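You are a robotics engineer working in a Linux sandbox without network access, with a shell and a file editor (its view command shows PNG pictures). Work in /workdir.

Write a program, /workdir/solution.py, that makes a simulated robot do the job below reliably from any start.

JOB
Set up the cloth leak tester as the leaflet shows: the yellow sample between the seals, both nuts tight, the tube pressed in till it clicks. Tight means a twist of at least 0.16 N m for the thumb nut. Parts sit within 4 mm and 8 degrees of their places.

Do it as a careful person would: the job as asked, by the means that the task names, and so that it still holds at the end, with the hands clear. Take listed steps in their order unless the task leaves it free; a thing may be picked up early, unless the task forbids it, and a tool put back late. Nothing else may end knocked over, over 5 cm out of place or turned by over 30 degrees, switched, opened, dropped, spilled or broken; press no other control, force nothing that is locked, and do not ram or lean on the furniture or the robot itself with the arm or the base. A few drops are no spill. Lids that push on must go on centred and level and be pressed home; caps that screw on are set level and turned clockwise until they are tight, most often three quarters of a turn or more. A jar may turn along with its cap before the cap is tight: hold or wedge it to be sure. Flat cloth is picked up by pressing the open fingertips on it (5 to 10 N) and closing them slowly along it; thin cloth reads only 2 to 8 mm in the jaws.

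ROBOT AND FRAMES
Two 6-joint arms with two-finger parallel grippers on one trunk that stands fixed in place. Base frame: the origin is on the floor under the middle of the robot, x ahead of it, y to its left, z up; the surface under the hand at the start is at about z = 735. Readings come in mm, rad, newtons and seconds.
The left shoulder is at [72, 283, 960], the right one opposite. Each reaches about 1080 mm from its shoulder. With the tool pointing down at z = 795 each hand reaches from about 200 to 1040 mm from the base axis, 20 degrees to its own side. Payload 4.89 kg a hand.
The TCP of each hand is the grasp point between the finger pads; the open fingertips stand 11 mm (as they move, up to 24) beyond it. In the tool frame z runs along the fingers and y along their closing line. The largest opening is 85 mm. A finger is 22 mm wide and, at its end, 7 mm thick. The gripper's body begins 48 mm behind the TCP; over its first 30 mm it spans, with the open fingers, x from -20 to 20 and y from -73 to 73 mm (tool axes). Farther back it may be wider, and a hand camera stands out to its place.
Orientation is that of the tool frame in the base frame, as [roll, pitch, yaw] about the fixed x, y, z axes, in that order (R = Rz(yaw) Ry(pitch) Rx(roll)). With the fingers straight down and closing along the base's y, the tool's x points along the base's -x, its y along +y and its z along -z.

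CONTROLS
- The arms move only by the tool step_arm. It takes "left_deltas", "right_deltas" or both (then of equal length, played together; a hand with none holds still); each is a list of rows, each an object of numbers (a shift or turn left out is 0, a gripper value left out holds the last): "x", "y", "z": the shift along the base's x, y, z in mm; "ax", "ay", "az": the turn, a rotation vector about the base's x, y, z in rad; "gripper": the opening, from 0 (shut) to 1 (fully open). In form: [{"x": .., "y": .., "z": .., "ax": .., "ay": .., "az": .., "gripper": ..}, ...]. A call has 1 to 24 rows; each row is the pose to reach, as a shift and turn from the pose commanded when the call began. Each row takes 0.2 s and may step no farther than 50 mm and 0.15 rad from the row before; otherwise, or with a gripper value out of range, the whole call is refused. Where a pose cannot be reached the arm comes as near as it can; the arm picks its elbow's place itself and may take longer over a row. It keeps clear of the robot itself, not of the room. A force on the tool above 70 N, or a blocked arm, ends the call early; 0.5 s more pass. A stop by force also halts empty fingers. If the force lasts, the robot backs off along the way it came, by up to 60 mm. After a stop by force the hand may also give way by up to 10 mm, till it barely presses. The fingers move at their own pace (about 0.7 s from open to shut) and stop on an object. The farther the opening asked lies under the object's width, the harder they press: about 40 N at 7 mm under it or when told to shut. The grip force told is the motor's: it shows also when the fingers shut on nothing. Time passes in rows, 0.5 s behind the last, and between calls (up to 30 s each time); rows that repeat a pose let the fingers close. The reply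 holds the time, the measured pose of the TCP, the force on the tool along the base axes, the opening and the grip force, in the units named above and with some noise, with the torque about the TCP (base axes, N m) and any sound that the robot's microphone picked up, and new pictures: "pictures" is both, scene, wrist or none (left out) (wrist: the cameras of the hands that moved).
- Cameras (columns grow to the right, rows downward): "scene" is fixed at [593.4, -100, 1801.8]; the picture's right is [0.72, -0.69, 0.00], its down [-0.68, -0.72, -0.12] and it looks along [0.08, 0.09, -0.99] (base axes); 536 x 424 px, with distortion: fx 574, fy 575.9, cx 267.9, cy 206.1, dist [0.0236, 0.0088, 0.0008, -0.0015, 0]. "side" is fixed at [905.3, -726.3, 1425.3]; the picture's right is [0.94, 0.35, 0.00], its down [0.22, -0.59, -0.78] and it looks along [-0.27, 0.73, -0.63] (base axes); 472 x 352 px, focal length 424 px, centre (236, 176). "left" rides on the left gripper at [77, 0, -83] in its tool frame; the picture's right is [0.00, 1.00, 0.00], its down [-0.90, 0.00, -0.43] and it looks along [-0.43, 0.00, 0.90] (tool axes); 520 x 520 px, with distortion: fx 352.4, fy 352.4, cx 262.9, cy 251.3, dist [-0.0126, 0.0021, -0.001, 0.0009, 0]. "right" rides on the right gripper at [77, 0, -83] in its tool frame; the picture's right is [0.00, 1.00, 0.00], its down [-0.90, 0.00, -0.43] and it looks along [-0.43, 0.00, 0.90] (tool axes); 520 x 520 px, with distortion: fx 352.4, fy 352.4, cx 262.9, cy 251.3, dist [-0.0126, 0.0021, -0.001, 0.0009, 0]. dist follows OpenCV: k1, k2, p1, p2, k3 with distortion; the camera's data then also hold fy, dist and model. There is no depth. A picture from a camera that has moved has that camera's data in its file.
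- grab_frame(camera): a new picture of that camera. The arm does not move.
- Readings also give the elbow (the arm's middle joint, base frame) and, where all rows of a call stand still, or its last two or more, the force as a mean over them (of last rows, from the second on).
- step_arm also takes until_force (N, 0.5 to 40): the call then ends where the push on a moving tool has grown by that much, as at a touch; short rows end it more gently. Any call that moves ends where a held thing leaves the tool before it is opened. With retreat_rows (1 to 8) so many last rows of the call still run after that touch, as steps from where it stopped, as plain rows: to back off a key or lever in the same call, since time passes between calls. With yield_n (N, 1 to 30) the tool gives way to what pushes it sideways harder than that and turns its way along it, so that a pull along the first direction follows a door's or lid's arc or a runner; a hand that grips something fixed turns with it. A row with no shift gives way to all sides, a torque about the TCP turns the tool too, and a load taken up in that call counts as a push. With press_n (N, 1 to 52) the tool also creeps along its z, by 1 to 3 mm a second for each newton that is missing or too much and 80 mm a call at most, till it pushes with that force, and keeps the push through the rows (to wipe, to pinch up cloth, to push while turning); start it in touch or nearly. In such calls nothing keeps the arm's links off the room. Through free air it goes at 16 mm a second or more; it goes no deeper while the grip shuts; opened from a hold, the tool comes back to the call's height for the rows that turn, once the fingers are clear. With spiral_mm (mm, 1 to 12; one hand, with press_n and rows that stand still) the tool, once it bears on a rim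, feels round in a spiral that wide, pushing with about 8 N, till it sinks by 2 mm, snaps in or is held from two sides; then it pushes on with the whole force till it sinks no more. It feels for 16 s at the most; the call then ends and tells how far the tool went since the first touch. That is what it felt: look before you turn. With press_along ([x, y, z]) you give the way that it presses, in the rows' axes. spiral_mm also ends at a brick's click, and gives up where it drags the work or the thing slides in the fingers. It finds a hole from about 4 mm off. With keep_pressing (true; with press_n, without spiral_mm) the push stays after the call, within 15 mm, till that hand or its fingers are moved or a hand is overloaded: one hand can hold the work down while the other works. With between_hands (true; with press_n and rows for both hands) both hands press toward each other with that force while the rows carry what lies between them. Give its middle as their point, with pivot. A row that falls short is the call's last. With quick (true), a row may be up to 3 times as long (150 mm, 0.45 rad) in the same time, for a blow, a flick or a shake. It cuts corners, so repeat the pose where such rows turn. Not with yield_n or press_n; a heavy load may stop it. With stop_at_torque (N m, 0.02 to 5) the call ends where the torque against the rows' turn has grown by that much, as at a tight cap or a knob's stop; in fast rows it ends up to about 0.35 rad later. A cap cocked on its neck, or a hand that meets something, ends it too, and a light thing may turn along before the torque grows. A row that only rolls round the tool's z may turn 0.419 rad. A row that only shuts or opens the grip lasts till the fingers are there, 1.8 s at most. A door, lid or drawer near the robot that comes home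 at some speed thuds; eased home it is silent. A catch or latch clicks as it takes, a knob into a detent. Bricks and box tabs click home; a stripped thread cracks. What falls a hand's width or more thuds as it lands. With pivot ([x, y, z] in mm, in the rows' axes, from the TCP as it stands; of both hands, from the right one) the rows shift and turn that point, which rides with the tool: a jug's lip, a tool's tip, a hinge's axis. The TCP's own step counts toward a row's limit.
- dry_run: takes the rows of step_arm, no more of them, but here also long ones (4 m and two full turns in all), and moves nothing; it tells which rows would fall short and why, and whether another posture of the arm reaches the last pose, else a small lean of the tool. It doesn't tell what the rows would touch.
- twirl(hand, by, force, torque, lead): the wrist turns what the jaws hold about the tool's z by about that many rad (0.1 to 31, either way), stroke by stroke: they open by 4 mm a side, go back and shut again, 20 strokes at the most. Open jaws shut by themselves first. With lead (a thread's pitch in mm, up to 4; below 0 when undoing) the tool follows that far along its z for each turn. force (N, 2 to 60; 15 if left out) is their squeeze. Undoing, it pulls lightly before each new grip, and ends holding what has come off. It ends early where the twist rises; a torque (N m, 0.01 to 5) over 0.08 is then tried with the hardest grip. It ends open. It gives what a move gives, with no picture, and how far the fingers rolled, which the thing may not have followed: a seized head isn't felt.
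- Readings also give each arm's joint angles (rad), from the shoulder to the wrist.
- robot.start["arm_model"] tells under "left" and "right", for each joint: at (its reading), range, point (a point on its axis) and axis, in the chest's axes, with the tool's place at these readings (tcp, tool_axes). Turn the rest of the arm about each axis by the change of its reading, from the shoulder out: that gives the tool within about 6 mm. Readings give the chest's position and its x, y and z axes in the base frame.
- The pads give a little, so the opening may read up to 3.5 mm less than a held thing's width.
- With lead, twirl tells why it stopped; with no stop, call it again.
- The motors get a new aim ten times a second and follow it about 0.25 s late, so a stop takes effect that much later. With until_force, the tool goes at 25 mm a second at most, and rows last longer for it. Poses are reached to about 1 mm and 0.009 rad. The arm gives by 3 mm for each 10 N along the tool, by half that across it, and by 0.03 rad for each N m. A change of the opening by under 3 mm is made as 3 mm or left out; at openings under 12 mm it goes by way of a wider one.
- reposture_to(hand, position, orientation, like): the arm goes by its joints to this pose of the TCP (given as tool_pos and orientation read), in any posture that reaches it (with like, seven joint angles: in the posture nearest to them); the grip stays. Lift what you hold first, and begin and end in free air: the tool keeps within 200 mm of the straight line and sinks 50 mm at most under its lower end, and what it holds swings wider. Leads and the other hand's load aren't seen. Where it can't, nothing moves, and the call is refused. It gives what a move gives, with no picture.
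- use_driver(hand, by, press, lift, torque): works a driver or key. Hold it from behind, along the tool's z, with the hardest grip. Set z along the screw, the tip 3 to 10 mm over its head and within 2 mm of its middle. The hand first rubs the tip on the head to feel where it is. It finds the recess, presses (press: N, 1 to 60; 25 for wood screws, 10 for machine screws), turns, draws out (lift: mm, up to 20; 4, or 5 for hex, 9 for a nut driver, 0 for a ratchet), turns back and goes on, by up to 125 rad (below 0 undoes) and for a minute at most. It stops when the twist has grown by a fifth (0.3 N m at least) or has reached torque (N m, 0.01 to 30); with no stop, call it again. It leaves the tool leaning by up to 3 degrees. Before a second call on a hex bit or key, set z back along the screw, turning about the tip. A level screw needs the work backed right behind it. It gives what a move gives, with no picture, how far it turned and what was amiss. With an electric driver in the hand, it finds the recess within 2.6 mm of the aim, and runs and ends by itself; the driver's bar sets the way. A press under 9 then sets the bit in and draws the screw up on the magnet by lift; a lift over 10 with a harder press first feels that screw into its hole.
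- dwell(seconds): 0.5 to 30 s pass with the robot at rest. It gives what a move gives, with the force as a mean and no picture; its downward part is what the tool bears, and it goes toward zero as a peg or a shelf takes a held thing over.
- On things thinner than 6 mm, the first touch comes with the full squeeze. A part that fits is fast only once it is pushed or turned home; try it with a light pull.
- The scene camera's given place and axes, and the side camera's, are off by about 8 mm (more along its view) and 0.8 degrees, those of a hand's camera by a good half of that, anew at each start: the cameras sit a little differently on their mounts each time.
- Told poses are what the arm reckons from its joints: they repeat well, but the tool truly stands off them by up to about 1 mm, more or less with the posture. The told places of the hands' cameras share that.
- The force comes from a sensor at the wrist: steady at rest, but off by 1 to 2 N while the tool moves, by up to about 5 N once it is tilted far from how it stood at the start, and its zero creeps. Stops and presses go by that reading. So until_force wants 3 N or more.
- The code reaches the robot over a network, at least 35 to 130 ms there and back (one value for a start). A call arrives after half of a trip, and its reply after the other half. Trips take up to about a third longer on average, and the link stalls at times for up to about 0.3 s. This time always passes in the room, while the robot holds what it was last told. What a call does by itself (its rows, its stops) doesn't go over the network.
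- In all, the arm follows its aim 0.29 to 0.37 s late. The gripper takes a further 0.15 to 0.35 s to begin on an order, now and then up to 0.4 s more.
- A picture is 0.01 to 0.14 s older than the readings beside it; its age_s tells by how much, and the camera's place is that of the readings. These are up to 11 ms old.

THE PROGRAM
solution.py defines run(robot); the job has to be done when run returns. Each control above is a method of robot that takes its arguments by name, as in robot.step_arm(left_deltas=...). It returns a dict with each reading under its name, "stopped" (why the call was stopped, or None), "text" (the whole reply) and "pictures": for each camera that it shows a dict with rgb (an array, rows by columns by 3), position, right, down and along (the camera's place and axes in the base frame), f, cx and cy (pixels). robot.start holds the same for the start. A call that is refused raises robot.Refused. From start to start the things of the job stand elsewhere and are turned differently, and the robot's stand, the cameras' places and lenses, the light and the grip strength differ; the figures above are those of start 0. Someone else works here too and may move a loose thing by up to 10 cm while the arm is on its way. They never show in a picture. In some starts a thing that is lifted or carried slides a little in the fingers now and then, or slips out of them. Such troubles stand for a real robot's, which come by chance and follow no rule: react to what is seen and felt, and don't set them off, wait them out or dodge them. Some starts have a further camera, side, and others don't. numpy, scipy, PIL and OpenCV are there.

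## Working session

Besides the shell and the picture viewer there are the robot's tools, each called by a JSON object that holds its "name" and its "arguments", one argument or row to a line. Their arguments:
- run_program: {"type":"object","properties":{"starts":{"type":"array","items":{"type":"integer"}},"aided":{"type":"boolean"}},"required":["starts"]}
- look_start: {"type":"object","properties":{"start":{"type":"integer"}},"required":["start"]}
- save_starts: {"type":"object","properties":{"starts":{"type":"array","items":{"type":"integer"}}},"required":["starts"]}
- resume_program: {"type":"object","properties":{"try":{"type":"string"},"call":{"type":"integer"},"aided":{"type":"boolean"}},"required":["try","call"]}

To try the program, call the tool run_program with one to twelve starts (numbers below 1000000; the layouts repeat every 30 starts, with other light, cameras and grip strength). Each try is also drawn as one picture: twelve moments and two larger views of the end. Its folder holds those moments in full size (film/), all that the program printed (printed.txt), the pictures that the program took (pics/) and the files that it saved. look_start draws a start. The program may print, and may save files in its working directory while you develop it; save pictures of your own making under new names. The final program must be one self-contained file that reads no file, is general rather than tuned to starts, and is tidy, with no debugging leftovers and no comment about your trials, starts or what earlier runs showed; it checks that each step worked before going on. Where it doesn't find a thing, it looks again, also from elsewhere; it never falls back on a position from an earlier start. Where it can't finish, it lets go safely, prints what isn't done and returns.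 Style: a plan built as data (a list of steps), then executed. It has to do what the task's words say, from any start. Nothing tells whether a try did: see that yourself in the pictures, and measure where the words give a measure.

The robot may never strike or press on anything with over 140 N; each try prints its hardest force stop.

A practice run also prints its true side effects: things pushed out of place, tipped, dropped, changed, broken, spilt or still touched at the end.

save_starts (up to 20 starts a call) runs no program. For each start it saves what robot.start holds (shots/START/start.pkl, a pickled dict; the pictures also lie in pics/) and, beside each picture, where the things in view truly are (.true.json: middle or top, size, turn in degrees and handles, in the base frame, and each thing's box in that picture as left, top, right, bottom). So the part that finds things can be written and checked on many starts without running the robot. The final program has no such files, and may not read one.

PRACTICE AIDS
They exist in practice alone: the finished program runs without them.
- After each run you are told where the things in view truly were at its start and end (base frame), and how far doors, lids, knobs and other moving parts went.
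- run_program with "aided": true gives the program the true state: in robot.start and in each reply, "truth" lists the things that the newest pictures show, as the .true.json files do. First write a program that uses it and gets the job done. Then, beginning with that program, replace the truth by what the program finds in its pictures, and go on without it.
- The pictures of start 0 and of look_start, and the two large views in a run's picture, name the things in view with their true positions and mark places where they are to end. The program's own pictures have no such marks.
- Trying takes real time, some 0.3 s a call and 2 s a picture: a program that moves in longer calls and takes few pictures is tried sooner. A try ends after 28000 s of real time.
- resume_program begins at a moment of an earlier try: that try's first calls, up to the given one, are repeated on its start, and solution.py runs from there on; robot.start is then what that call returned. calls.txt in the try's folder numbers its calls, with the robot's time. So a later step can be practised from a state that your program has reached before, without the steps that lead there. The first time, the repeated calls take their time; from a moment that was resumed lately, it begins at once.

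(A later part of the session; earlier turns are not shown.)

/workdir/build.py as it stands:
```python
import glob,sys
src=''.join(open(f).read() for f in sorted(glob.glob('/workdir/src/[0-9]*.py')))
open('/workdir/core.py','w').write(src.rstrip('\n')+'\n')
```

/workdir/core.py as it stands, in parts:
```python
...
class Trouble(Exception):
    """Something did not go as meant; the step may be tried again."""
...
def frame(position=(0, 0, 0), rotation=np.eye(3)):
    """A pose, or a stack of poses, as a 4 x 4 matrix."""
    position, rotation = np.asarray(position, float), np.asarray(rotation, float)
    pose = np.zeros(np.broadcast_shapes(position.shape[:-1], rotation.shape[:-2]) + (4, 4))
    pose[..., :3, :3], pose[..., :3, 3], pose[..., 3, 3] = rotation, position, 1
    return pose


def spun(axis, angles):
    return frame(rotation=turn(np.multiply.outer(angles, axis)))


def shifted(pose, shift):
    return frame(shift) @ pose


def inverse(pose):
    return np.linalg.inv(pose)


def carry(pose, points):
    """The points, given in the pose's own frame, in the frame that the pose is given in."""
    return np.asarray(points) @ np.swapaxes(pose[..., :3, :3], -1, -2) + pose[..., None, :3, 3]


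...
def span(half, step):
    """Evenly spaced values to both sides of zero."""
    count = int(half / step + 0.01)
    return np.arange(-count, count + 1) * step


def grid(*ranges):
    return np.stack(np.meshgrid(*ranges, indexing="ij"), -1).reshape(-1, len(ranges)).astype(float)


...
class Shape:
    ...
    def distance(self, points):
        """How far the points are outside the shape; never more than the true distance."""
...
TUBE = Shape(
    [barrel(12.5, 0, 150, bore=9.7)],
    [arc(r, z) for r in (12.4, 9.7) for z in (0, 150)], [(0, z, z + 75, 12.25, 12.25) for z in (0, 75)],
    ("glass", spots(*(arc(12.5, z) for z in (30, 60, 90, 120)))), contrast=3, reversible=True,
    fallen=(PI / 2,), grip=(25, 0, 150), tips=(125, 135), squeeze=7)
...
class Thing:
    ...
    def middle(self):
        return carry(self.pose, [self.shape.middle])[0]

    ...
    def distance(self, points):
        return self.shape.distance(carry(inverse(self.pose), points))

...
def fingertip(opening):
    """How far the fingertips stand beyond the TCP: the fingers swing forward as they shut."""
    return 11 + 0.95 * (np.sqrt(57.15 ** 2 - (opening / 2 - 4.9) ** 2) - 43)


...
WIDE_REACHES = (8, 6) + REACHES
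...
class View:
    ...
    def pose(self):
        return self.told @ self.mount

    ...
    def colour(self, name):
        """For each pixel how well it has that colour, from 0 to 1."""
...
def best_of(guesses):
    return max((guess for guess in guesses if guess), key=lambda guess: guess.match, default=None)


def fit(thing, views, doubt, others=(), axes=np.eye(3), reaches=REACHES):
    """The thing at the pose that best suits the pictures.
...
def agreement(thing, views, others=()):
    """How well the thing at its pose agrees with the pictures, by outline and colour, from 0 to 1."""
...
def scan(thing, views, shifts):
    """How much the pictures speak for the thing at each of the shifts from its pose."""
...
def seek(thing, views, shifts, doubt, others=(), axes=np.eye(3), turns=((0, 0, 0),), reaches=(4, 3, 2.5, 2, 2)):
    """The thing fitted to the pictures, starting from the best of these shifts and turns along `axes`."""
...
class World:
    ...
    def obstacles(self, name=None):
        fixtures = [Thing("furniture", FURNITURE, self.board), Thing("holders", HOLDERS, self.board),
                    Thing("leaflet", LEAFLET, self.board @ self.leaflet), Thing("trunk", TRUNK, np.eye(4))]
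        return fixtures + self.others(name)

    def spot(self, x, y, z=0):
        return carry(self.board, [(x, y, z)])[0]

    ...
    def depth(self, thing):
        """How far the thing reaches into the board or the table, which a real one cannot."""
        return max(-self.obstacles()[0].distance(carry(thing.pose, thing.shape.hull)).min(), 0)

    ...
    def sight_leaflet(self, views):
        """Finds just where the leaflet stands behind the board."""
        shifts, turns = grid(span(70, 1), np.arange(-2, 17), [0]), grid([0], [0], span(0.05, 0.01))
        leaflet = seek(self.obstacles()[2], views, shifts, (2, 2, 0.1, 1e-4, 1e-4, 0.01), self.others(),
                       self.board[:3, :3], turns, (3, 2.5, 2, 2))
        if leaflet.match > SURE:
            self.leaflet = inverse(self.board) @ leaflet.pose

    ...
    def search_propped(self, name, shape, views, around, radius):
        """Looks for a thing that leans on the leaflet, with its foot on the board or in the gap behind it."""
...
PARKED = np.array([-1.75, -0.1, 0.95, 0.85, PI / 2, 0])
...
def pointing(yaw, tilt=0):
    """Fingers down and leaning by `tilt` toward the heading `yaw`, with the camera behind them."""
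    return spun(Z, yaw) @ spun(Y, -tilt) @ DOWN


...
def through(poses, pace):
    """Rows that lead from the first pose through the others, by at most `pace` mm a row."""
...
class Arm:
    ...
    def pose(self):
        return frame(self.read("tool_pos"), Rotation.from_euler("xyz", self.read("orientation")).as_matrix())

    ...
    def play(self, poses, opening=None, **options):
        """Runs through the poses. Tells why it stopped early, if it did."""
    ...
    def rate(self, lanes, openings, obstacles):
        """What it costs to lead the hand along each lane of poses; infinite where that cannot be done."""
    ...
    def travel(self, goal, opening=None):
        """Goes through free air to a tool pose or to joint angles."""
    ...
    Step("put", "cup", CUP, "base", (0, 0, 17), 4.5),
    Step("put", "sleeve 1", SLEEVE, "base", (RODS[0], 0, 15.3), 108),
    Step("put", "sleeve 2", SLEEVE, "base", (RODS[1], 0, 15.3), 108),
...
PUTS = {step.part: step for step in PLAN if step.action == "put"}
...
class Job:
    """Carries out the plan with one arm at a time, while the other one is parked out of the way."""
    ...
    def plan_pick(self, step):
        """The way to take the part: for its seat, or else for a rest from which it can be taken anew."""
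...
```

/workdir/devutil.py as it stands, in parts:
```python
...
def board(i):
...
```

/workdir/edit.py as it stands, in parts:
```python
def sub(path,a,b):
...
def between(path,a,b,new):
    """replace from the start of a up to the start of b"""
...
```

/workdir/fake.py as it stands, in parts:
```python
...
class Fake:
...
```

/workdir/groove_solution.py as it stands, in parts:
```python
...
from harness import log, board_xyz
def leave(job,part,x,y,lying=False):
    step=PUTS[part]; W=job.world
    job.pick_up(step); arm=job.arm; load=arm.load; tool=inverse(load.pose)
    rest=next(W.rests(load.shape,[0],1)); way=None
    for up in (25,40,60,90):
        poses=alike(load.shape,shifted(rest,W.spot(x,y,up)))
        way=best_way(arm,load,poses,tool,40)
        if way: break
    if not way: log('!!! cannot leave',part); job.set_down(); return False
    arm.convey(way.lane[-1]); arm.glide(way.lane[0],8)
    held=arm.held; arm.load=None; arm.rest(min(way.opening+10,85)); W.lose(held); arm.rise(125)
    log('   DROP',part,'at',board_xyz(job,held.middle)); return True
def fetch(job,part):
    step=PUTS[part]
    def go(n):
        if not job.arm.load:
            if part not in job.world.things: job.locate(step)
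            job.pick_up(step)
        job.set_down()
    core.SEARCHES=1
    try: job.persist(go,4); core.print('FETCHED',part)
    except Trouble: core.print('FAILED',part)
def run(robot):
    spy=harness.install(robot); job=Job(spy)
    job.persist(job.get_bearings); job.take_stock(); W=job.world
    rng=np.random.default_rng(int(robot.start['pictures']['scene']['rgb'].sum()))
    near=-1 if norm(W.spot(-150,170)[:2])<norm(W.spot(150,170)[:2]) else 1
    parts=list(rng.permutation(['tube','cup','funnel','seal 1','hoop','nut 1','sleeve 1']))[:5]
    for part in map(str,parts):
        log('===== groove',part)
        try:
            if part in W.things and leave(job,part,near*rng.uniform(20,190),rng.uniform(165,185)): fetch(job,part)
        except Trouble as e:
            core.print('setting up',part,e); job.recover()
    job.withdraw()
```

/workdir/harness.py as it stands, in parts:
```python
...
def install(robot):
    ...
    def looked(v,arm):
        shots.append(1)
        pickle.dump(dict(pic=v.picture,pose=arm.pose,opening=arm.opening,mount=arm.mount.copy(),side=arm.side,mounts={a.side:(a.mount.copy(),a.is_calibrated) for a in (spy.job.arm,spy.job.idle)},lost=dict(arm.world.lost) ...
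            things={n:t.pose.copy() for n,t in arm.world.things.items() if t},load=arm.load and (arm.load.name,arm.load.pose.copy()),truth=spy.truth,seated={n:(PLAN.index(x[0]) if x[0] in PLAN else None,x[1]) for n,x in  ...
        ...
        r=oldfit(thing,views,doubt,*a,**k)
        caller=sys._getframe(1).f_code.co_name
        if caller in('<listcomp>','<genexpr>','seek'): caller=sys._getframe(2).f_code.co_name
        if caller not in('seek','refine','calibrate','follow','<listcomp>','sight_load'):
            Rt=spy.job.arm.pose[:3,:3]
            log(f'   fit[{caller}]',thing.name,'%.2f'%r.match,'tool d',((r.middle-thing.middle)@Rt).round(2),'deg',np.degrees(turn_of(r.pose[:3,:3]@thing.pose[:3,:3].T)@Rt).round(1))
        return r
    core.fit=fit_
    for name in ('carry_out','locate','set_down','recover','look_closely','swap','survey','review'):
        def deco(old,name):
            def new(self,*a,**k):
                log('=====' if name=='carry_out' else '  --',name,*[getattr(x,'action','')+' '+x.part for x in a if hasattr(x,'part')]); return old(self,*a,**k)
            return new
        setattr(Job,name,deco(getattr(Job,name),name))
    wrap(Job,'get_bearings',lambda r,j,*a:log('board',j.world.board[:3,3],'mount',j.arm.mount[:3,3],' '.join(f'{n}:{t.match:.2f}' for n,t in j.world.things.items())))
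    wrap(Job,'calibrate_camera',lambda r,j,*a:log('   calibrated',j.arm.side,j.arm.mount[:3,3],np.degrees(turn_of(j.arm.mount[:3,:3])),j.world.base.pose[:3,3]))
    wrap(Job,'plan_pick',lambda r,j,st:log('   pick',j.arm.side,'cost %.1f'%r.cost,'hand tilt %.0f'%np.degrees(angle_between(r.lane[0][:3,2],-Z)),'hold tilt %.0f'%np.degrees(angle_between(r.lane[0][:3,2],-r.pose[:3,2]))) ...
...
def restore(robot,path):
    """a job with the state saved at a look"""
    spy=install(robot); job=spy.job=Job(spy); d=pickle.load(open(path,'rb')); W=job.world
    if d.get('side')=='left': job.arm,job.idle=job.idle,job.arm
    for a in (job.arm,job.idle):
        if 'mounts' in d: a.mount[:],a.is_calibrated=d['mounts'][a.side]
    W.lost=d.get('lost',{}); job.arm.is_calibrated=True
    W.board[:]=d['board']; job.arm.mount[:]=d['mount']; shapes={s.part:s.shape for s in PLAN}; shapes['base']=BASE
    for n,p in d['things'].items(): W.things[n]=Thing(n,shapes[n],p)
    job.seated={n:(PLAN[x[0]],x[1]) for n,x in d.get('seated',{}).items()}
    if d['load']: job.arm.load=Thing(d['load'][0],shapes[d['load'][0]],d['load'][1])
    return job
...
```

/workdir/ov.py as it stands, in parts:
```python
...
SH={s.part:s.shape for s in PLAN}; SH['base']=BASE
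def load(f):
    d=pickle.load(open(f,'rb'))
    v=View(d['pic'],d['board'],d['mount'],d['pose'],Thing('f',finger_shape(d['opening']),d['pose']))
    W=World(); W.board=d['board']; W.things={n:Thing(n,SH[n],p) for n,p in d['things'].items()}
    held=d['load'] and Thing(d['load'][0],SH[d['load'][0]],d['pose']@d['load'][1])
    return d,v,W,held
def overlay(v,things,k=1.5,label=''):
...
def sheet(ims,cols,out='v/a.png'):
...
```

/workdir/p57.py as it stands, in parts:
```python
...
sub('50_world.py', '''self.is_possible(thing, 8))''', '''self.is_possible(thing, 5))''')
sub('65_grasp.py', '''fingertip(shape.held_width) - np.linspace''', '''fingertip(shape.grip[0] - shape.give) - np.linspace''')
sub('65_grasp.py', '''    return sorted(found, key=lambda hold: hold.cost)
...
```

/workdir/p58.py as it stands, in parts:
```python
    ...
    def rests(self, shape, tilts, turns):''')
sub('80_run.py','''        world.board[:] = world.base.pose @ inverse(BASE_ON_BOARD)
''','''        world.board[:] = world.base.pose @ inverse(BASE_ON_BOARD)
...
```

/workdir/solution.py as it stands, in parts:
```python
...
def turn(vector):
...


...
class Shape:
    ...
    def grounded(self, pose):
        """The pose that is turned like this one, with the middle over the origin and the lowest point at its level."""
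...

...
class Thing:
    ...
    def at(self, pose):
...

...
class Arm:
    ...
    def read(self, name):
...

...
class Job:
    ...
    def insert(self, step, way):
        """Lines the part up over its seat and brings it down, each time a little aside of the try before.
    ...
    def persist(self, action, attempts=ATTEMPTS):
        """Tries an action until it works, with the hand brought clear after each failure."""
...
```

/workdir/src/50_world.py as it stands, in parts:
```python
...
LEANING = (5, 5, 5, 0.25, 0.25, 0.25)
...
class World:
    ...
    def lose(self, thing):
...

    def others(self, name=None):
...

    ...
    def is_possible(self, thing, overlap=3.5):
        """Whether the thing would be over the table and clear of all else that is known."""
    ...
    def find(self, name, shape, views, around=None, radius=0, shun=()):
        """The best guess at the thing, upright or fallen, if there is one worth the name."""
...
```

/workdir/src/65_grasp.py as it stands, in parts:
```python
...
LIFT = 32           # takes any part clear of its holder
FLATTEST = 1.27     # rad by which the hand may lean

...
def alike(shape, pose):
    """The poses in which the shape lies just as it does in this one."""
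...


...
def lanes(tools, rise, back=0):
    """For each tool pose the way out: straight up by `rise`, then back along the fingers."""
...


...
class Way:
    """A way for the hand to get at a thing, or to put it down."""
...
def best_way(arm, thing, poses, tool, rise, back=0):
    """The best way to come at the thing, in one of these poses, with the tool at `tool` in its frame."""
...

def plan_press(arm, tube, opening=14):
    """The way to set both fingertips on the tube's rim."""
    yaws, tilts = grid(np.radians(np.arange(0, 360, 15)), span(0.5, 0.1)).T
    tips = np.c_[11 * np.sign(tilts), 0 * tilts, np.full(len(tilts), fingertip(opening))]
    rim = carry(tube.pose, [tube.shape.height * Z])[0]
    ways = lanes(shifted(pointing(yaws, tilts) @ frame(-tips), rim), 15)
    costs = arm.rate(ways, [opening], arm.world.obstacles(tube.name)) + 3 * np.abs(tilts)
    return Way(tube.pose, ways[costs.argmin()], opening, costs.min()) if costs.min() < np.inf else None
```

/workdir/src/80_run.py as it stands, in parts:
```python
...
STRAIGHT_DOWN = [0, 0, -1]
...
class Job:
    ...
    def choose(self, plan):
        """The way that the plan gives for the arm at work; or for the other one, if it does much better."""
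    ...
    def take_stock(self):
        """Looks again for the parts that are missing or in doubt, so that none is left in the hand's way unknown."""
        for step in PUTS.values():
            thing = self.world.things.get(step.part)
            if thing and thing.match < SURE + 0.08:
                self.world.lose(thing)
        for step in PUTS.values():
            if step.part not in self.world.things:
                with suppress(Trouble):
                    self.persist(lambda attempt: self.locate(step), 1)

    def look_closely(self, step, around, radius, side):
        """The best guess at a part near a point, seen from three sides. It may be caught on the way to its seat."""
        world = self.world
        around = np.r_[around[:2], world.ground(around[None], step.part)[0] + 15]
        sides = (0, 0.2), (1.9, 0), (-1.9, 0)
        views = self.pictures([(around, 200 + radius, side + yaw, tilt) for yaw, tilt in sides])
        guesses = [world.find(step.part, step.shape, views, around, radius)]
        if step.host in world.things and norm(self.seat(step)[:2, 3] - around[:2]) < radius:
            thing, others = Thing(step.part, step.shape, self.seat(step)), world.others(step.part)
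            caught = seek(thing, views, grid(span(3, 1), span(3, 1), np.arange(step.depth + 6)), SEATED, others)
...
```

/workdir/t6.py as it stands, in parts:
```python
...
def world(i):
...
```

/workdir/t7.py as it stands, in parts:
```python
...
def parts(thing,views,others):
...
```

View /workdir/v/a.png

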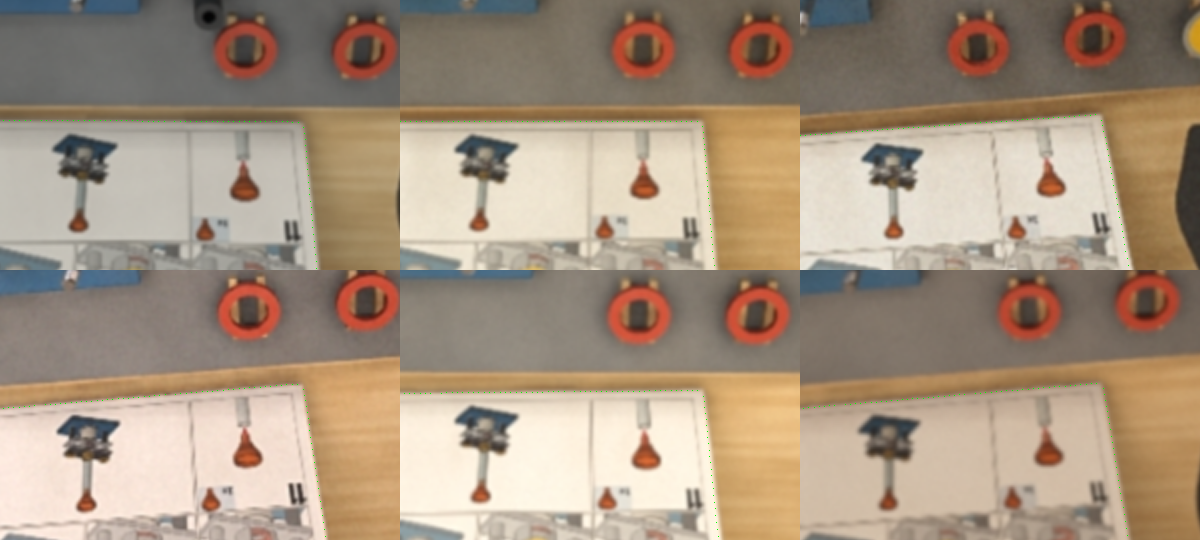

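```bash
cd /workdir && sed -i "s/lost=dict(arm.world.lost),/lost=dict(arm.world.lost),leaflet=arm.world.leaflet,/; s/W.lost=d.get('lost',{});/W.lost=d.get('lost',{}); W.leaflet=d.get('leaflet',W.leaflet);/" harness.py && sed -i "s/W=World(); W.board=d\['board'\];/W=World(); W.board=d['board']; W.leaflet=d.get('leaflet',W.leaflet);/" ov.py && cat > t69.py <<'E'
import sys,glob,time
from ov import *
import core
np.set_printoptions(suppress=True,precision=1,linewidth=200)
R='runs/042_start34/v%03d.pkl'
oldfit=core.fit
out=[]
for part,ns in (('tube',(122,124,127)),('sleeve 1',(350,352,355))):
    d,_,W,_=load(R%ns[0]); vs=[load(R%n)[1] for n in ns]
    W.sight_leaflet([load(R%n)[1] for n in (346,348,122,124)]); print(W.leaflet[:3,3])
    foot=W.spot(carry(inverse(W.board),[d['lost'][part]])[0,0],165)
    t=W.search_propped(part,SH[part],vs,foot,130)
    print(part,t and (round(t.match,2),carry(inverse(W.board),[t.middle]),np.degrees(t.tilt),W.obstacles()[2].distance(carry(t.pose,t.shape.hull)).min(),W.depth(t)))
    out.append((W,t))
    if part=='tube':
        ims=[overlay(v,[t],1) for v in vs]+[cv2.cvtColor((255*v.colour('glass')).astype(np.uint8),cv2.COLOR_GRAY2BGR) for v in vs]
        sheet([cv2.resize(i,None,fx=.8,fy=.8,interpolation=cv2.INTER_AREA) for i in ims],3)
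        print([round(agreement(t,[v]),2) for v in vs],[round(agreement(replace(t,shape=TUBE.plain),[v]),2) for v in vs])
import fake
for W,t in out:
    f=fake.Fake(4); J=f.job=Job(f); f.shape=None; J.world.__dict__.update(W.__dict__); J.world.things[t.name]=t; J.idle.travel(PARKED)
    try: w=J.plan_pick(PUTS[t.name]); print(t.name,w.cost,w.opening)
    except Trouble as e: print(e)
E
OMP_NUM_THREADS=1 python3 t69.py
```

```text
[ -8.9 185.1  -5.7]
tube (np.float64(0.5), array([[-167.4,  209.4,   64.4]]), np.float64(26.589488016286023), np.float64(1.5522179712843354), 0)
[np.float64(0.67), np.float64(0.4), np.float64(0.39)] [np.float64(0.67), np.float64(0.4), np.float64(0.39)]
[ -8.9 185.1  -5.7]
sleeve 1 (np.float64(0.72), array([[-88.3, 189.2,  15.8]]), np.float64(39.11408994221368), np.float64(-2.442710342599753), np.float64(0.9879775815375069))
tube 0.6628143787829084 39
sleeve 1 2.2725013931181866 33
```

View /workdir/v/a.png

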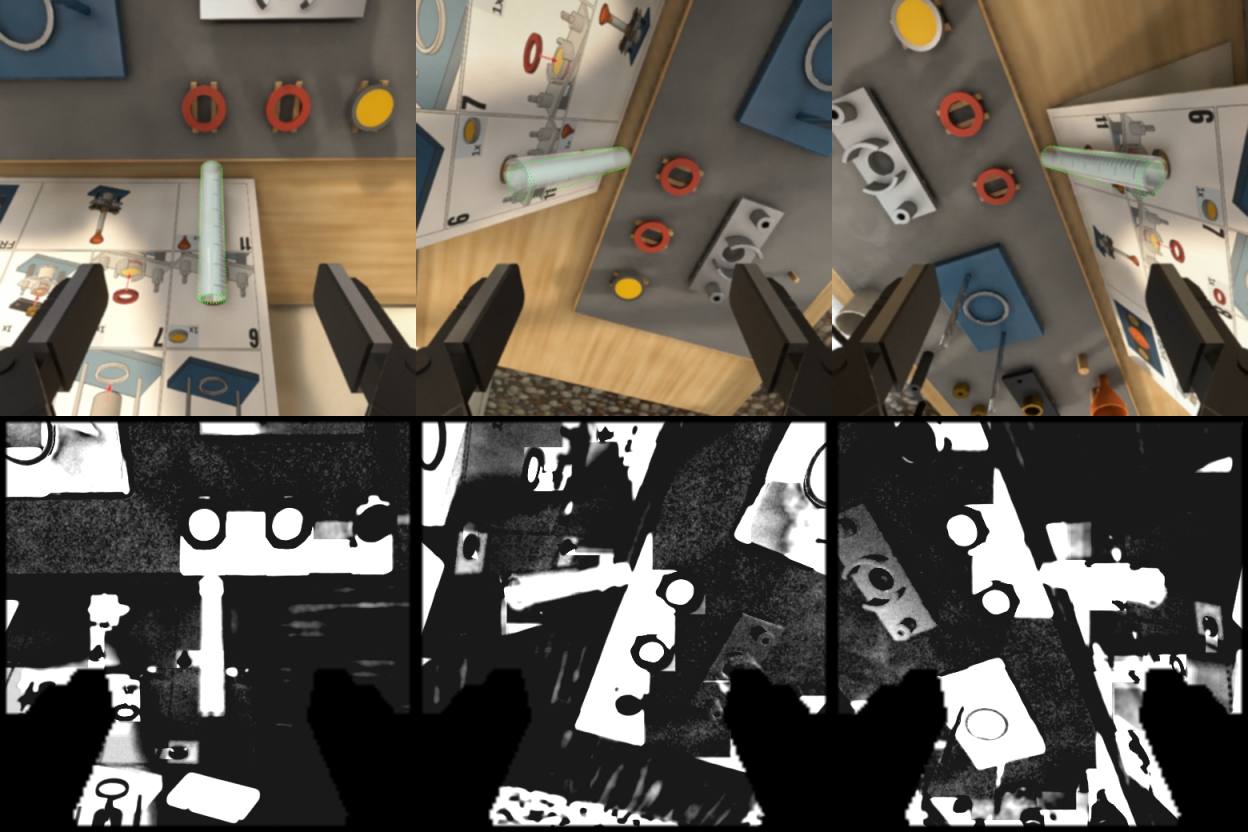

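```bash
cd /workdir && cat > t70.py <<'E'
import sys,glob,time
from ov import *
np.set_printoptions(suppress=True,precision=1,linewidth=200)
R='runs/042_start34/v%03d.pkl'
ns=(122,124,127); d,_,W,_=load(R%ns[0]); vs=[load(R%n)[1] for n in ns]
W.sight_leaflet([load(R%n)[1] for n in (346,348,122,124)])
for tilt in (25,28,31,34,37):
    t=Thing('tube',TUBE,W.board@frame((-164,217,61))@spun(X,-np.radians(tilt))@frame(-TUBE.middle))
    s=seek(t,vs,grid(span(6,1),span(8,1),span(6,1)),LEANING,W.others(),W.board[:3,:3])
    print(tilt,'%.2f'%s.match,carry(inverse(W.board),[s.middle]),np.degrees(s.tilt).round(1),(W.board[:3,:3].T@s.pose[:3,2]).round(3)*100,scan(s,vs,np.zeros((1,3))).round(2)*100,W.obstacles()[2].distance(carry(s.pose,TUBE.hull)).min().round(1),carry(inverse(W.board)@s.pose,TUBE.hull)[:,2].min().round(1))
E
OMP_NUM_THREADS=1 python3 t70.py; grep -n "def search_propped" -A18 src/50_world.py
```

```text
25 0.47 [[-168.   216.8   58.2]] 25.2 [ 0.2 42.5 90.5] [40.] -8.9 -14.8
28 0.74 [[-167.1  211.1   59.7]] 29.9 [-0.1 49.8 86.7] [61.] 0.6 -11.3
31 0.74 [[-167.1  211.1   59.3]] 30.2 [-0.2 50.3 86.4] [61.] 0.6 -11.7
34 0.52 [[-166.9  212.    57.1]] 33.3 [ 0.  55.  83.5] [48.] 1.4 -12.2
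37 0.48 [[-167.8  217.7   56.9]] 37.2 [-0.9 60.5 79.6] [38.] -6.8 -10.2
153:    def search_propped(self, name, shape, views, around, radius):
154-        """Looks for a thing that leans on the leaflet, with its foot on the board or in the gap behind it."""
155-        face = self.board @ self.leaflet
156-        normal, along, across = face[:3, 2], *self.board[:3, :2].T
157-        feet = carry(self.board, grid(self.leaflet[0, 3] + span(LEAFLET.half[0], 1.5), [0],
158-                                      np.linspace(-BOARD_THICK, 0, 4)))
159-        feet, guesses = feet[np.abs((feet - around) @ along) < radius], []
160-        tilts = np.arange(1, 20 if shape.reversible else 40) * PI / 20
161-        for yaw, tilt in product(np.arange(16) * PI / 16, tilts) if len(feet) else ():
162-            rest = shape.grounded(self.board @ spun(Z, yaw) @ spun(Y, tilt))
163-            gaps = (feet - face[:3, 3]) @ normal + (carry(rest, shape.hull) @ normal).min()
164-            places = feet - np.outer(gaps / (across @ normal), across)
165-            score = scan(Thing(name, shape, shifted(rest, places[0])), views, places - places[0])
166-            guesses.append((score.max(), Thing(name, shape, shifted(rest, places[score.argmax()]))))
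167-        chosen = [fit(thing, views, LEANING, self.others(name), reaches=WIDE_REACHES)
168-                  for score, thing in sorted(guesses, key=lambda guess: -guess[0])[:5] if score > 0.12]
169-        return best_of(thing for thing in chosen if self.is_possible(thing, 5))
170-
171-    def find(self, name, shape, views, around=None, radius=0, shun=()):
```

```bash
cd /workdir && cat > p59.py <<'E'
from edit import *
between('50_world.py','''        chosen = [fit(thing, views, LEANING, self.others(name), reaches=WIDE_REACHES)
                  for score''','''    def find(''','''        shifts, turns = grid(*[span(4.5, 1.5)] * 3), grid(span(0.1, 0.025), span(0.1, 0.05), span(0.1, 0.1))
        chosen = [seek(thing, views, shifts, LEANING, self.others(name), self.board[:3, :3], turns)
                  for score, thing in sorted(guesses, key=lambda guess: -guess[0])[:5] if score > 0.12]
        return best_of(thing for thing in chosen if self.is_possible(thing, 6))

''')
sub('65_grasp.py','''def plan_press(arm''','''def plan_rake(arm, thing):
    """The way to draw a thing off the leaflet with the shut fingertips: down on its top, then toward the board."""
    across, top = arm.world.board[:3, 1], carry(thing.pose, thing.shape.hull)[:, 2].max()
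    yaws, tilts, behind = grid(np.radians(np.arange(0, 360, 15)), np.arange(0, 0.9, 0.2), np.arange(-12, 9, 4)).T
    tools = shifted(pointing(yaws, tilts) @ frame(-fingertip(0) * Z), thing.middle + np.outer(behind, across))
    rise = top - thing.middle[2] + 15
    ways = np.concatenate([shifted(tools, -RAKE * across + 12 * Z)[:, None], lanes(tools, rise + 40)[:, 1:]], 1)
    costs = arm.rate(ways, [0], arm.world.obstacles(thing.name)) + tilts - 0.05 * behind
    return Way(thing.pose, ways[costs.argmin()], 0, costs.min()) if costs.min() < np.inf else None


def plan_press(arm''')
sub('65_grasp.py','''FLATTEST = 1.27''','''RAKE = 45           # so far a part is drawn out from the foot of the leaflet
FLATTEST = 1.27''')
sub('80_run.py','''        world.lose(thing)
        raise Trouble(f"there is no way to take the {step.part}")
''','''        world.lose(thing)
        if world.obstacles()[2].distance(carry(thing.pose, thing.shape.hull)).min() < 6:
            self.rake(thing)
        raise Trouble(f"there was no way to take the {step.part}")

    def rake(self, thing):
        """Draws a part away from the leaflet, which leaves no room for a finger."""
        way = self.choose(lambda arm: plan_rake(arm, thing))
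        if way:
            arm, (end, lowest, *_, highest) = self.arm, way.lane
            arm.travel(highest, way.opening)
            arm.play(through([arm.pose, lowest], 2), until_force=3)
            pull = (end - lowest)[:3, 3] * (1, 1, 0)
            arm.play(through([arm.pose, shifted(arm.pose, pull)], 2), press_n=3, press_along=STRAIGHT_DOWN)
''')
E
python3 p59.py && python3 build.py && OMP_NUM_THREADS=1 python3 t69.py && OMP_NUM_THREADS=1 python3 t64.py | tail -2
```

```text
[ -8.9 185.1  -5.7]
tube (np.float64(0.73), array([[-167.3,  211.1,   59.7]]), np.float64(30.0437942609496), np.float64(0.4634458788582947), np.float64(0.9363972631186925))
[np.float64(0.73), np.float64(0.68), np.float64(0.72)] [np.float64(0.73), np.float64(0.68), np.float64(0.72)]
[ -8.9 185.1  -5.7]
sleeve 1 (np.float64(0.72), array([[-88.4, 189.5,  15.5]]), np.float64(38.16913036067492), np.float64(-2.510451604839062), np.float64(1.4781712758875756))
tube 0.9432000101503688 39
sleeve 1 2.262749305354035 33
find (np.float64(0.7211902218750846), array([[-137.3,  173. ,    1.8]]))
propped (np.float64(0.7500191720473094), array([[-137. ,  173.1,    1.2]]))
```

```bash
cd /workdir && python3 - <<'E'
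from edit import *
sub('65_grasp.py','''    rise = top - thing.middle[2] + 15
    ways = np.concatenate([shifted(tools, -RAKE * across + 12 * Z)[:, None], lanes(tools, rise + 40)[:, 1:]], 1)
''','''    descents = lanes(tools, top - thing.middle[2] + 50)[:, 1:]
    ways = np.concatenate([shifted(tools, 12 * Z - RAKE * across)[:, None], descents], 1)
''')
s=open('groove_solution.py').read()
a=s.index('    rest=next('); b=s.index('    if not way: log')
s=s[:a]+'''    way=None; turn_=HOW[part][0]
    for share,up,dx in product((1,.8),(15,25,40,60),(0,-40,40)):
        rest=load.shape.grounded(W.board@frame(rotation=turn(share*np.array(turn_))))
        poses=alike(load.shape,shifted(rest,W.spot(x+dx,y,up)))
        if not W.is_possible(load.at(poses[0]),-1): continue
        way=best_way(arm,load,poses,tool,40)
        if way: break
'''+s[b:]
s=s.replace("def leave(","""HOW={'tube':((0,1.25,0),170),'cup':((0,1.2,0),165),'funnel':((0,1.2,0),165),'seal 1':((.9,0,0),188),'hoop':((.9,0,0),188),
     'nut 1':((.5,0,0),182),'sleeve 1':((0,1.2,0),172),'clamp plate':((.6,0,0),175)}
def leave(""")
s=s.replace("parts=list(rng.permutation(['tube','cup','funnel','seal 1','hoop','nut 1','sleeve 1']))[:5]","parts=list(rng.permutation([p for p in HOW if p!='tube']))[:4]; parts.insert(int(rng.integers(3)),'tube')")
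s=s.replace("near*rng.uniform(20,190),rng.uniform(165,185))","rng.uniform(-130,130),HOW[part][1])")
s=s.replace("job.persist(go,4)","job.persist(go,5)")
open('groove_solution.py','w').write(s)
s=open('harness.py').read().replace("'swap','survey','review')","'swap','survey','review','rake','look_at_leaflet')"); open('harness.py','w').write(s)
E
python3 build.py; cp groove_solution.py solution.py; python3 - <<'E'
import devutil as D,numpy as np
for i in range(30):
    c,a=D.board(i); f=c+170*np.array([-np.sin(a),np.cos(a)])
    print(i,int(np.hypot(*(f-(72,-283)))),end='; ')
E
```

```text
0 867; 1 605; 2 906; 3 931; 4 620; 5 906; 6 631; 7 886; 8 631; 9 886; 10 862; 11 605; 12 929; 13 862; 14 867; 15 605; 16 584; 17 605; 18 886; 19 885; 20 862; 21 525; 22 840; 23 862; 24 840; 25 947; 26 631; 27 631; 28 885; 29 886; 
```

{"name": "run_program", "arguments": {
  "starts": [31,38,46,51]
}}

```text
start 31: the program ran to its end; ended at 1903 s after 457 calls; force stops 0; side effects: none; picture: runs/043_start31/film.png
truly, at the start (base frame, mm): drip cup middle [574.0, -559.0, 769.0], turned -138.0 degrees; leg sleeve middle [651.0, -210.0, 744.0], turned 95.0 degrees; leg sleeve middle [500.0, -346.0, 773.0], turned 26.0 degrees; well plate middle [445.0, -320.0, 769.0], turned -90.0 degrees; seal ring middle [550.0, -390.0, 757.0], turned -90.0 degrees; seal ring middle [550.0, -305.0, 757.0], turned -90.0 degrees; cloth sample hoop middle [550.0, -220.0, 758.0], turned -90.0 degrees; clamp plate middle [445.0, -780.0, 766.0], turned -90.0 degrees; funnel middle [533.0, -896.0, 776.0], turned 103.0 degrees; thumb nut middle [335.0, -720.0, 753.0], turned -90.0 degrees; thumb nut middle [320.0, -791.0, 753.0], turned 46.0 degrees; sight tube middle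 [555.0, -720.0, 821.0], turned -90.0 degrees; door lever middle [872.0, 262.0, 1021.0], turned to -0.0 degrees (shut 0.0, open 40.0)
truly, at the end (base frame, mm): drip cup middle [325.0, -400.0, 769.0], turned 20.0 degrees; leg sleeve middle [651.0, -210.0, 744.0], turned 95.0 degrees; leg sleeve middle [328.0, -580.0, 755.0], turned 0.0 degrees; well plate middle [445.0, -320.0, 769.0], turned -90.0 degrees; seal ring middle [550.0, -390.0, 757.0], turned -90.0 degrees; seal ring middle [356.0, -490.0, 749.0], turned -162.0 degrees; cloth sample hoop middle [355.0, -880.0, 750.0], turned -163.0 degrees; clamp plate middle [445.0, -780.0, 766.0], turned -90.0 degrees; funnel middle [533.0, -896.0, 776.0], turned 103.0 degrees; thumb nut middle [335.0, -720.0, 753.0], turned -90.0 degrees; thumb nut middle [320.0, -791.0, 753.0], turned 46.0 degrees; sight tube middle [623.0, -492.0, 747.0], turned -180.0 degrees
truly, parts that move: door lever turns from 0 (shut) to 40 (open) degrees: -0 at the start, -0 to -0 on the way, -0 at the end
t281 Trouble: the fingers met something on their way to the sleeve 1
t332 Trouble: the fingers met something on their way to the sleeve 1
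t381 Trouble: the fingers met something on their way to the sleeve 1
t456 FETCHED sleeve 1
t1031 Trouble: there was no way to take the tube
t1485 Trouble: the tube is nowhere to be seen
t1494 FAILED tube
t1590 FETCHED cup
t1803 FETCHED seal 1
t1894 FETCHED hoop

start 38: the program crashed; ended at 812 s after 194 calls; force stops 0; side effects: none; picture: runs/043_start38/film.png
truly, at the start (base frame, mm): drip cup middle [311.0, -255.0, 764.0], turned -8.0 degrees; leg sleeve middle [436.0, -333.0, 773.0], turned 12.0 degrees; leg sleeve middle [357.0, -114.0, 773.0], turned 109.0 degrees; well plate middle [495.0, -270.0, 769.0], turned -90.0 degrees; seal ring middle [600.0, -340.0, 757.0], turned -90.0 degrees; seal ring middle [600.0, -255.0, 757.0], turned -90.0 degrees; cloth sample hoop middle [600.0, -170.0, 758.0], turned -90.0 degrees; clamp plate middle [495.0, -730.0, 766.0], turned -90.0 degrees; funnel middle [606.0, -859.0, 776.0], turned -13.0 degrees; thumb nut middle [385.0, -670.0, 753.0], turned -90.0 degrees; thumb nut middle [390.0, -730.0, 753.0], turned -23.0 degrees; sight tube middle [605.0, -670.0, 821.0], turned -90.0 degrees
truly, at the end (base frame, mm): drip cup middle [311.0, -255.0, 764.0], turned -8.0 degrees; leg sleeve middle [436.0, -333.0, 773.0], turned 12.0 degrees; leg sleeve middle [668.0, -456.0, 763.0], turned 176.0 degrees; well plate middle [495.0, -270.0, 769.0], turned -90.0 degrees; seal ring middle [600.0, -340.0, 757.0], turned -90.0 degrees; seal ring middle [600.0, -255.0, 757.0], turned -90.0 degrees; cloth sample hoop middle [600.0, -170.0, 758.0], turned -90.0 degrees; clamp plate middle [661.0, -400.0, 758.0], turned -90.0 degrees; funnel middle [606.0, -859.0, 776.0], turned -13.0 degrees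; thumb nut middle [385.0, -670.0, 753.0], turned -90.0 degrees; thumb nut middle [390.0, -730.0, 753.0], turned -23.0 degrees; sight tube middle [605.0, -670.0, 821.0], turned -90.0 degrees; tester leaflet middle [783.0, -494.0, 868.0], turned -90.0 degrees; tester base middle [515.0, -500.0, 807.0], turned -90.0 degrees; grey work board middle [495.0, -500.0, 753.0], turned -90.0 degrees
t377 Trouble: the clamp plate is nowhere to be seen
t387 FAILED clamp plate
t804 Trouble: the sleeve 1 is nowhere to be seen
t812 FAILED sleeve 1
Traceback (most recent call last):
  File "solution.py", line 41, in run
    if part in W.things and leave(job,part,rng.uniform(-130,130),HOW[part][1]): fetch(job,part)
                            ~~~~~^^^^^^^^^^^^^^^^^^^^^^^^^^^^^^^^^^^^^^^^^^^^^
  File "solution.py", line 10, in leave
    job.pick_up(step); arm=job.arm; load=arm.load; tool=inverse(load.pose)
    ~~~~~~~~~~~^^^^^^
  File "/workdir/core.py", line 1698, in pick_up
    way = self.approach(step)
  File "/workdir/core.py", line 1687, in approach
    way = self.plan_pick(step)
  File "/workdir/harness.py", line 60, in new
    r=old(*a,**k); after(r,*a,**k); return r
  File "/workdir/core.py", line 1663, in plan_pick
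    aims = [(alike(step.shape, self.goal(step)), step.rise)]
                               ~~~~~~~~~^^^^^^
  File "/workdir/core.py", line 1592, in goal
    return shifted(self.seat(step), step.drop * Z)
                   ~~~~~~~~~^^^^^^
  File "/workdir/core.py", line 1588, in seat
    return self.world.things[step.host].pose @ frame(step.seat)
           ~~~~~~~~~~~~~~~~~^^^^^^^^^^^
KeyError: 'clamp plate'

start 46: the program ran to its end; ended at 3137 s after 686 calls; force stops 0; side effects: none; picture: runs/043_start46/film.png
truly, at the start (base frame, mm): drip cup middle [309.0, -190.0, 769.0], turned 75.0 degrees; leg sleeve middle [291.0, -408.0, 773.0], turned 122.0 degrees; leg sleeve middle [349.0, -444.0, 773.0], turned 92.0 degrees; well plate middle [445.0, -270.0, 769.0], turned -90.0 degrees; seal ring middle [550.0, -340.0, 757.0], turned -90.0 degrees; seal ring middle [550.0, -255.0, 757.0], turned -90.0 degrees; cloth sample hoop middle [550.0, -170.0, 758.0], turned -90.0 degrees; clamp plate middle [445.0, -730.0, 766.0], turned -90.0 degrees; funnel middle [586.0, -807.0, 776.0], turned 165.0 degrees; thumb nut middle [364.0, -660.0, 753.0], turned -94.0 degrees; thumb nut middle [348.0, -751.0, 753.0], turned 116.0 degrees; sight tube middle [555.0, -670.0, 821.0], turned -90.0 degrees
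truly, at the end (base frame, mm): drip cup middle [360.0, -855.0, 771.0], turned 121.0 degrees; leg sleeve middle [291.0, -408.0, 773.0], turned 122.0 degrees; leg sleeve middle [324.0, -561.0, 773.0], turned 52.0 degrees; well plate middle [445.0, -270.0, 769.0], turned -90.0 degrees; seal ring middle [550.0, -340.0, 757.0], turned -90.0 degrees; seal ring middle [550.0, -255.0, 757.0], turned -90.0 degrees; cloth sample hoop middle [583.0, -193.0, 755.0], turned -122.0 degrees; clamp plate middle [616.0, -622.0, 767.0], turned -84.0 degrees; funnel middle [586.0, -807.0, 776.0], turned 165.0 degrees; thumb nut middle [364.0, -660.0, 753.0], turned -94.0 degrees; thumb nut middle [348.0, -751.0, 753.0], turned 116.0 degrees; sight tube middle [624.0, -476.0, 747.0], turned 179.0 degrees
t169 Trouble: the fingers met something on their way to the sleeve 1
t221 FETCHED sleeve 1
t665 Trouble: there was no way to take the tube
t1018 Trouble: there was no way to take the tube
t1445 Trouble: there was no way to take the tube
t1795 Trouble: there was no way to take the tube
t2297 Trouble: there was no way to take the tube
t2303 FAILED tube
t2322 setting up hoop the hoop slipped out of the fingers
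t2614 Trouble: the clamp plate is nowhere to be seen
t2625 FAILED clamp plate
t3130 FETCHED cup

start 51: the program ran to its end; ended at 1639 s after 358 calls; force stops 0; side effects: none; picture: runs/043_start51/film.png
truly, at the start (base frame, mm): drip cup middle [252.0, 134.0, 769.0], turned 110.0 degrees; leg sleeve middle [277.0, 257.0, 773.0], turned -156.0 degrees; leg sleeve middle [357.0, 31.0, 773.0], turned 123.0 degrees; well plate middle [395.0, 130.0, 769.0], turned -90.0 degrees; seal ring middle [500.0, 60.0, 757.0], turned -90.0 degrees; seal ring middle [500.0, 145.0, 757.0], turned -90.0 degrees; cloth sample hoop middle [500.0, 230.0, 758.0], turned -90.0 degrees; clamp plate middle [395.0, -330.0, 766.0], turned -90.0 degrees; funnel middle [542.0, -400.0, 776.0], turned 63.0 degrees; thumb nut middle [285.0, -270.0, 753.0], turned -90.0 degrees; thumb nut middle [285.0, -340.0, 753.0], turned -90.0 degrees; sight tube middle [505.0, -270.0, 821.0], turned -90.0 degrees; tester leaflet middle [670.0, -100.0, 868.0], turned -90.0 degrees; tester base middle [415.0, -100.0, 807.0], turned -90.0 degrees; grey work board middle [395.0, -100.0, 753.0], turned -90.0 degrees
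truly, at the end (base frame, mm): drip cup middle [275.0, 21.0, 769.0], turned 111.0 degrees; leg sleeve middle [277.0, 257.0, 773.0], turned -156.0 degrees; leg sleeve middle [277.0, -159.0, 755.0], turned -150.0 degrees; well plate middle [395.0, 130.0, 769.0], turned -90.0 degrees; seal ring middle [500.0, 60.0, 757.0], turned -90.0 degrees; seal ring middle [500.0, 145.0, 757.0], turned -90.0 degrees; cloth sample hoop middle [500.0, 230.0, 758.0], turned -90.0 degrees; clamp plate middle [395.0, -330.0, 766.0], turned -90.0 degrees; funnel middle [274.0, -430.0, 776.0], turned -133.0 degrees; thumb nut middle [334.0, -300.0, 753.0], turned -89.0 degrees; thumb nut middle [285.0, -340.0, 753.0], turned -90.0 degrees; sight tube middle [275.0, -69.0, 821.0], turned 86.0 degrees; tester base middle [415.0, -100.0, 807.0], turned -90.0 degrees
t423 Trouble: there was no way to take the tube
t914 Trouble: there was no way to take the tube
t1070 FETCHED tube
t1157 FETCHED cup
t1274 Trouble: the fingers met something on their way to the sleeve 1
t1345 Trouble: the fingers met something on their way to the sleeve 1
t1415 Trouble: the fingers met something on their way to the sleeve 1
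t1511 FETCHED sleeve 1
t1522 setting up nut 1 the nut 1 is not between the fingers
t1636 FETCHED funnel
```

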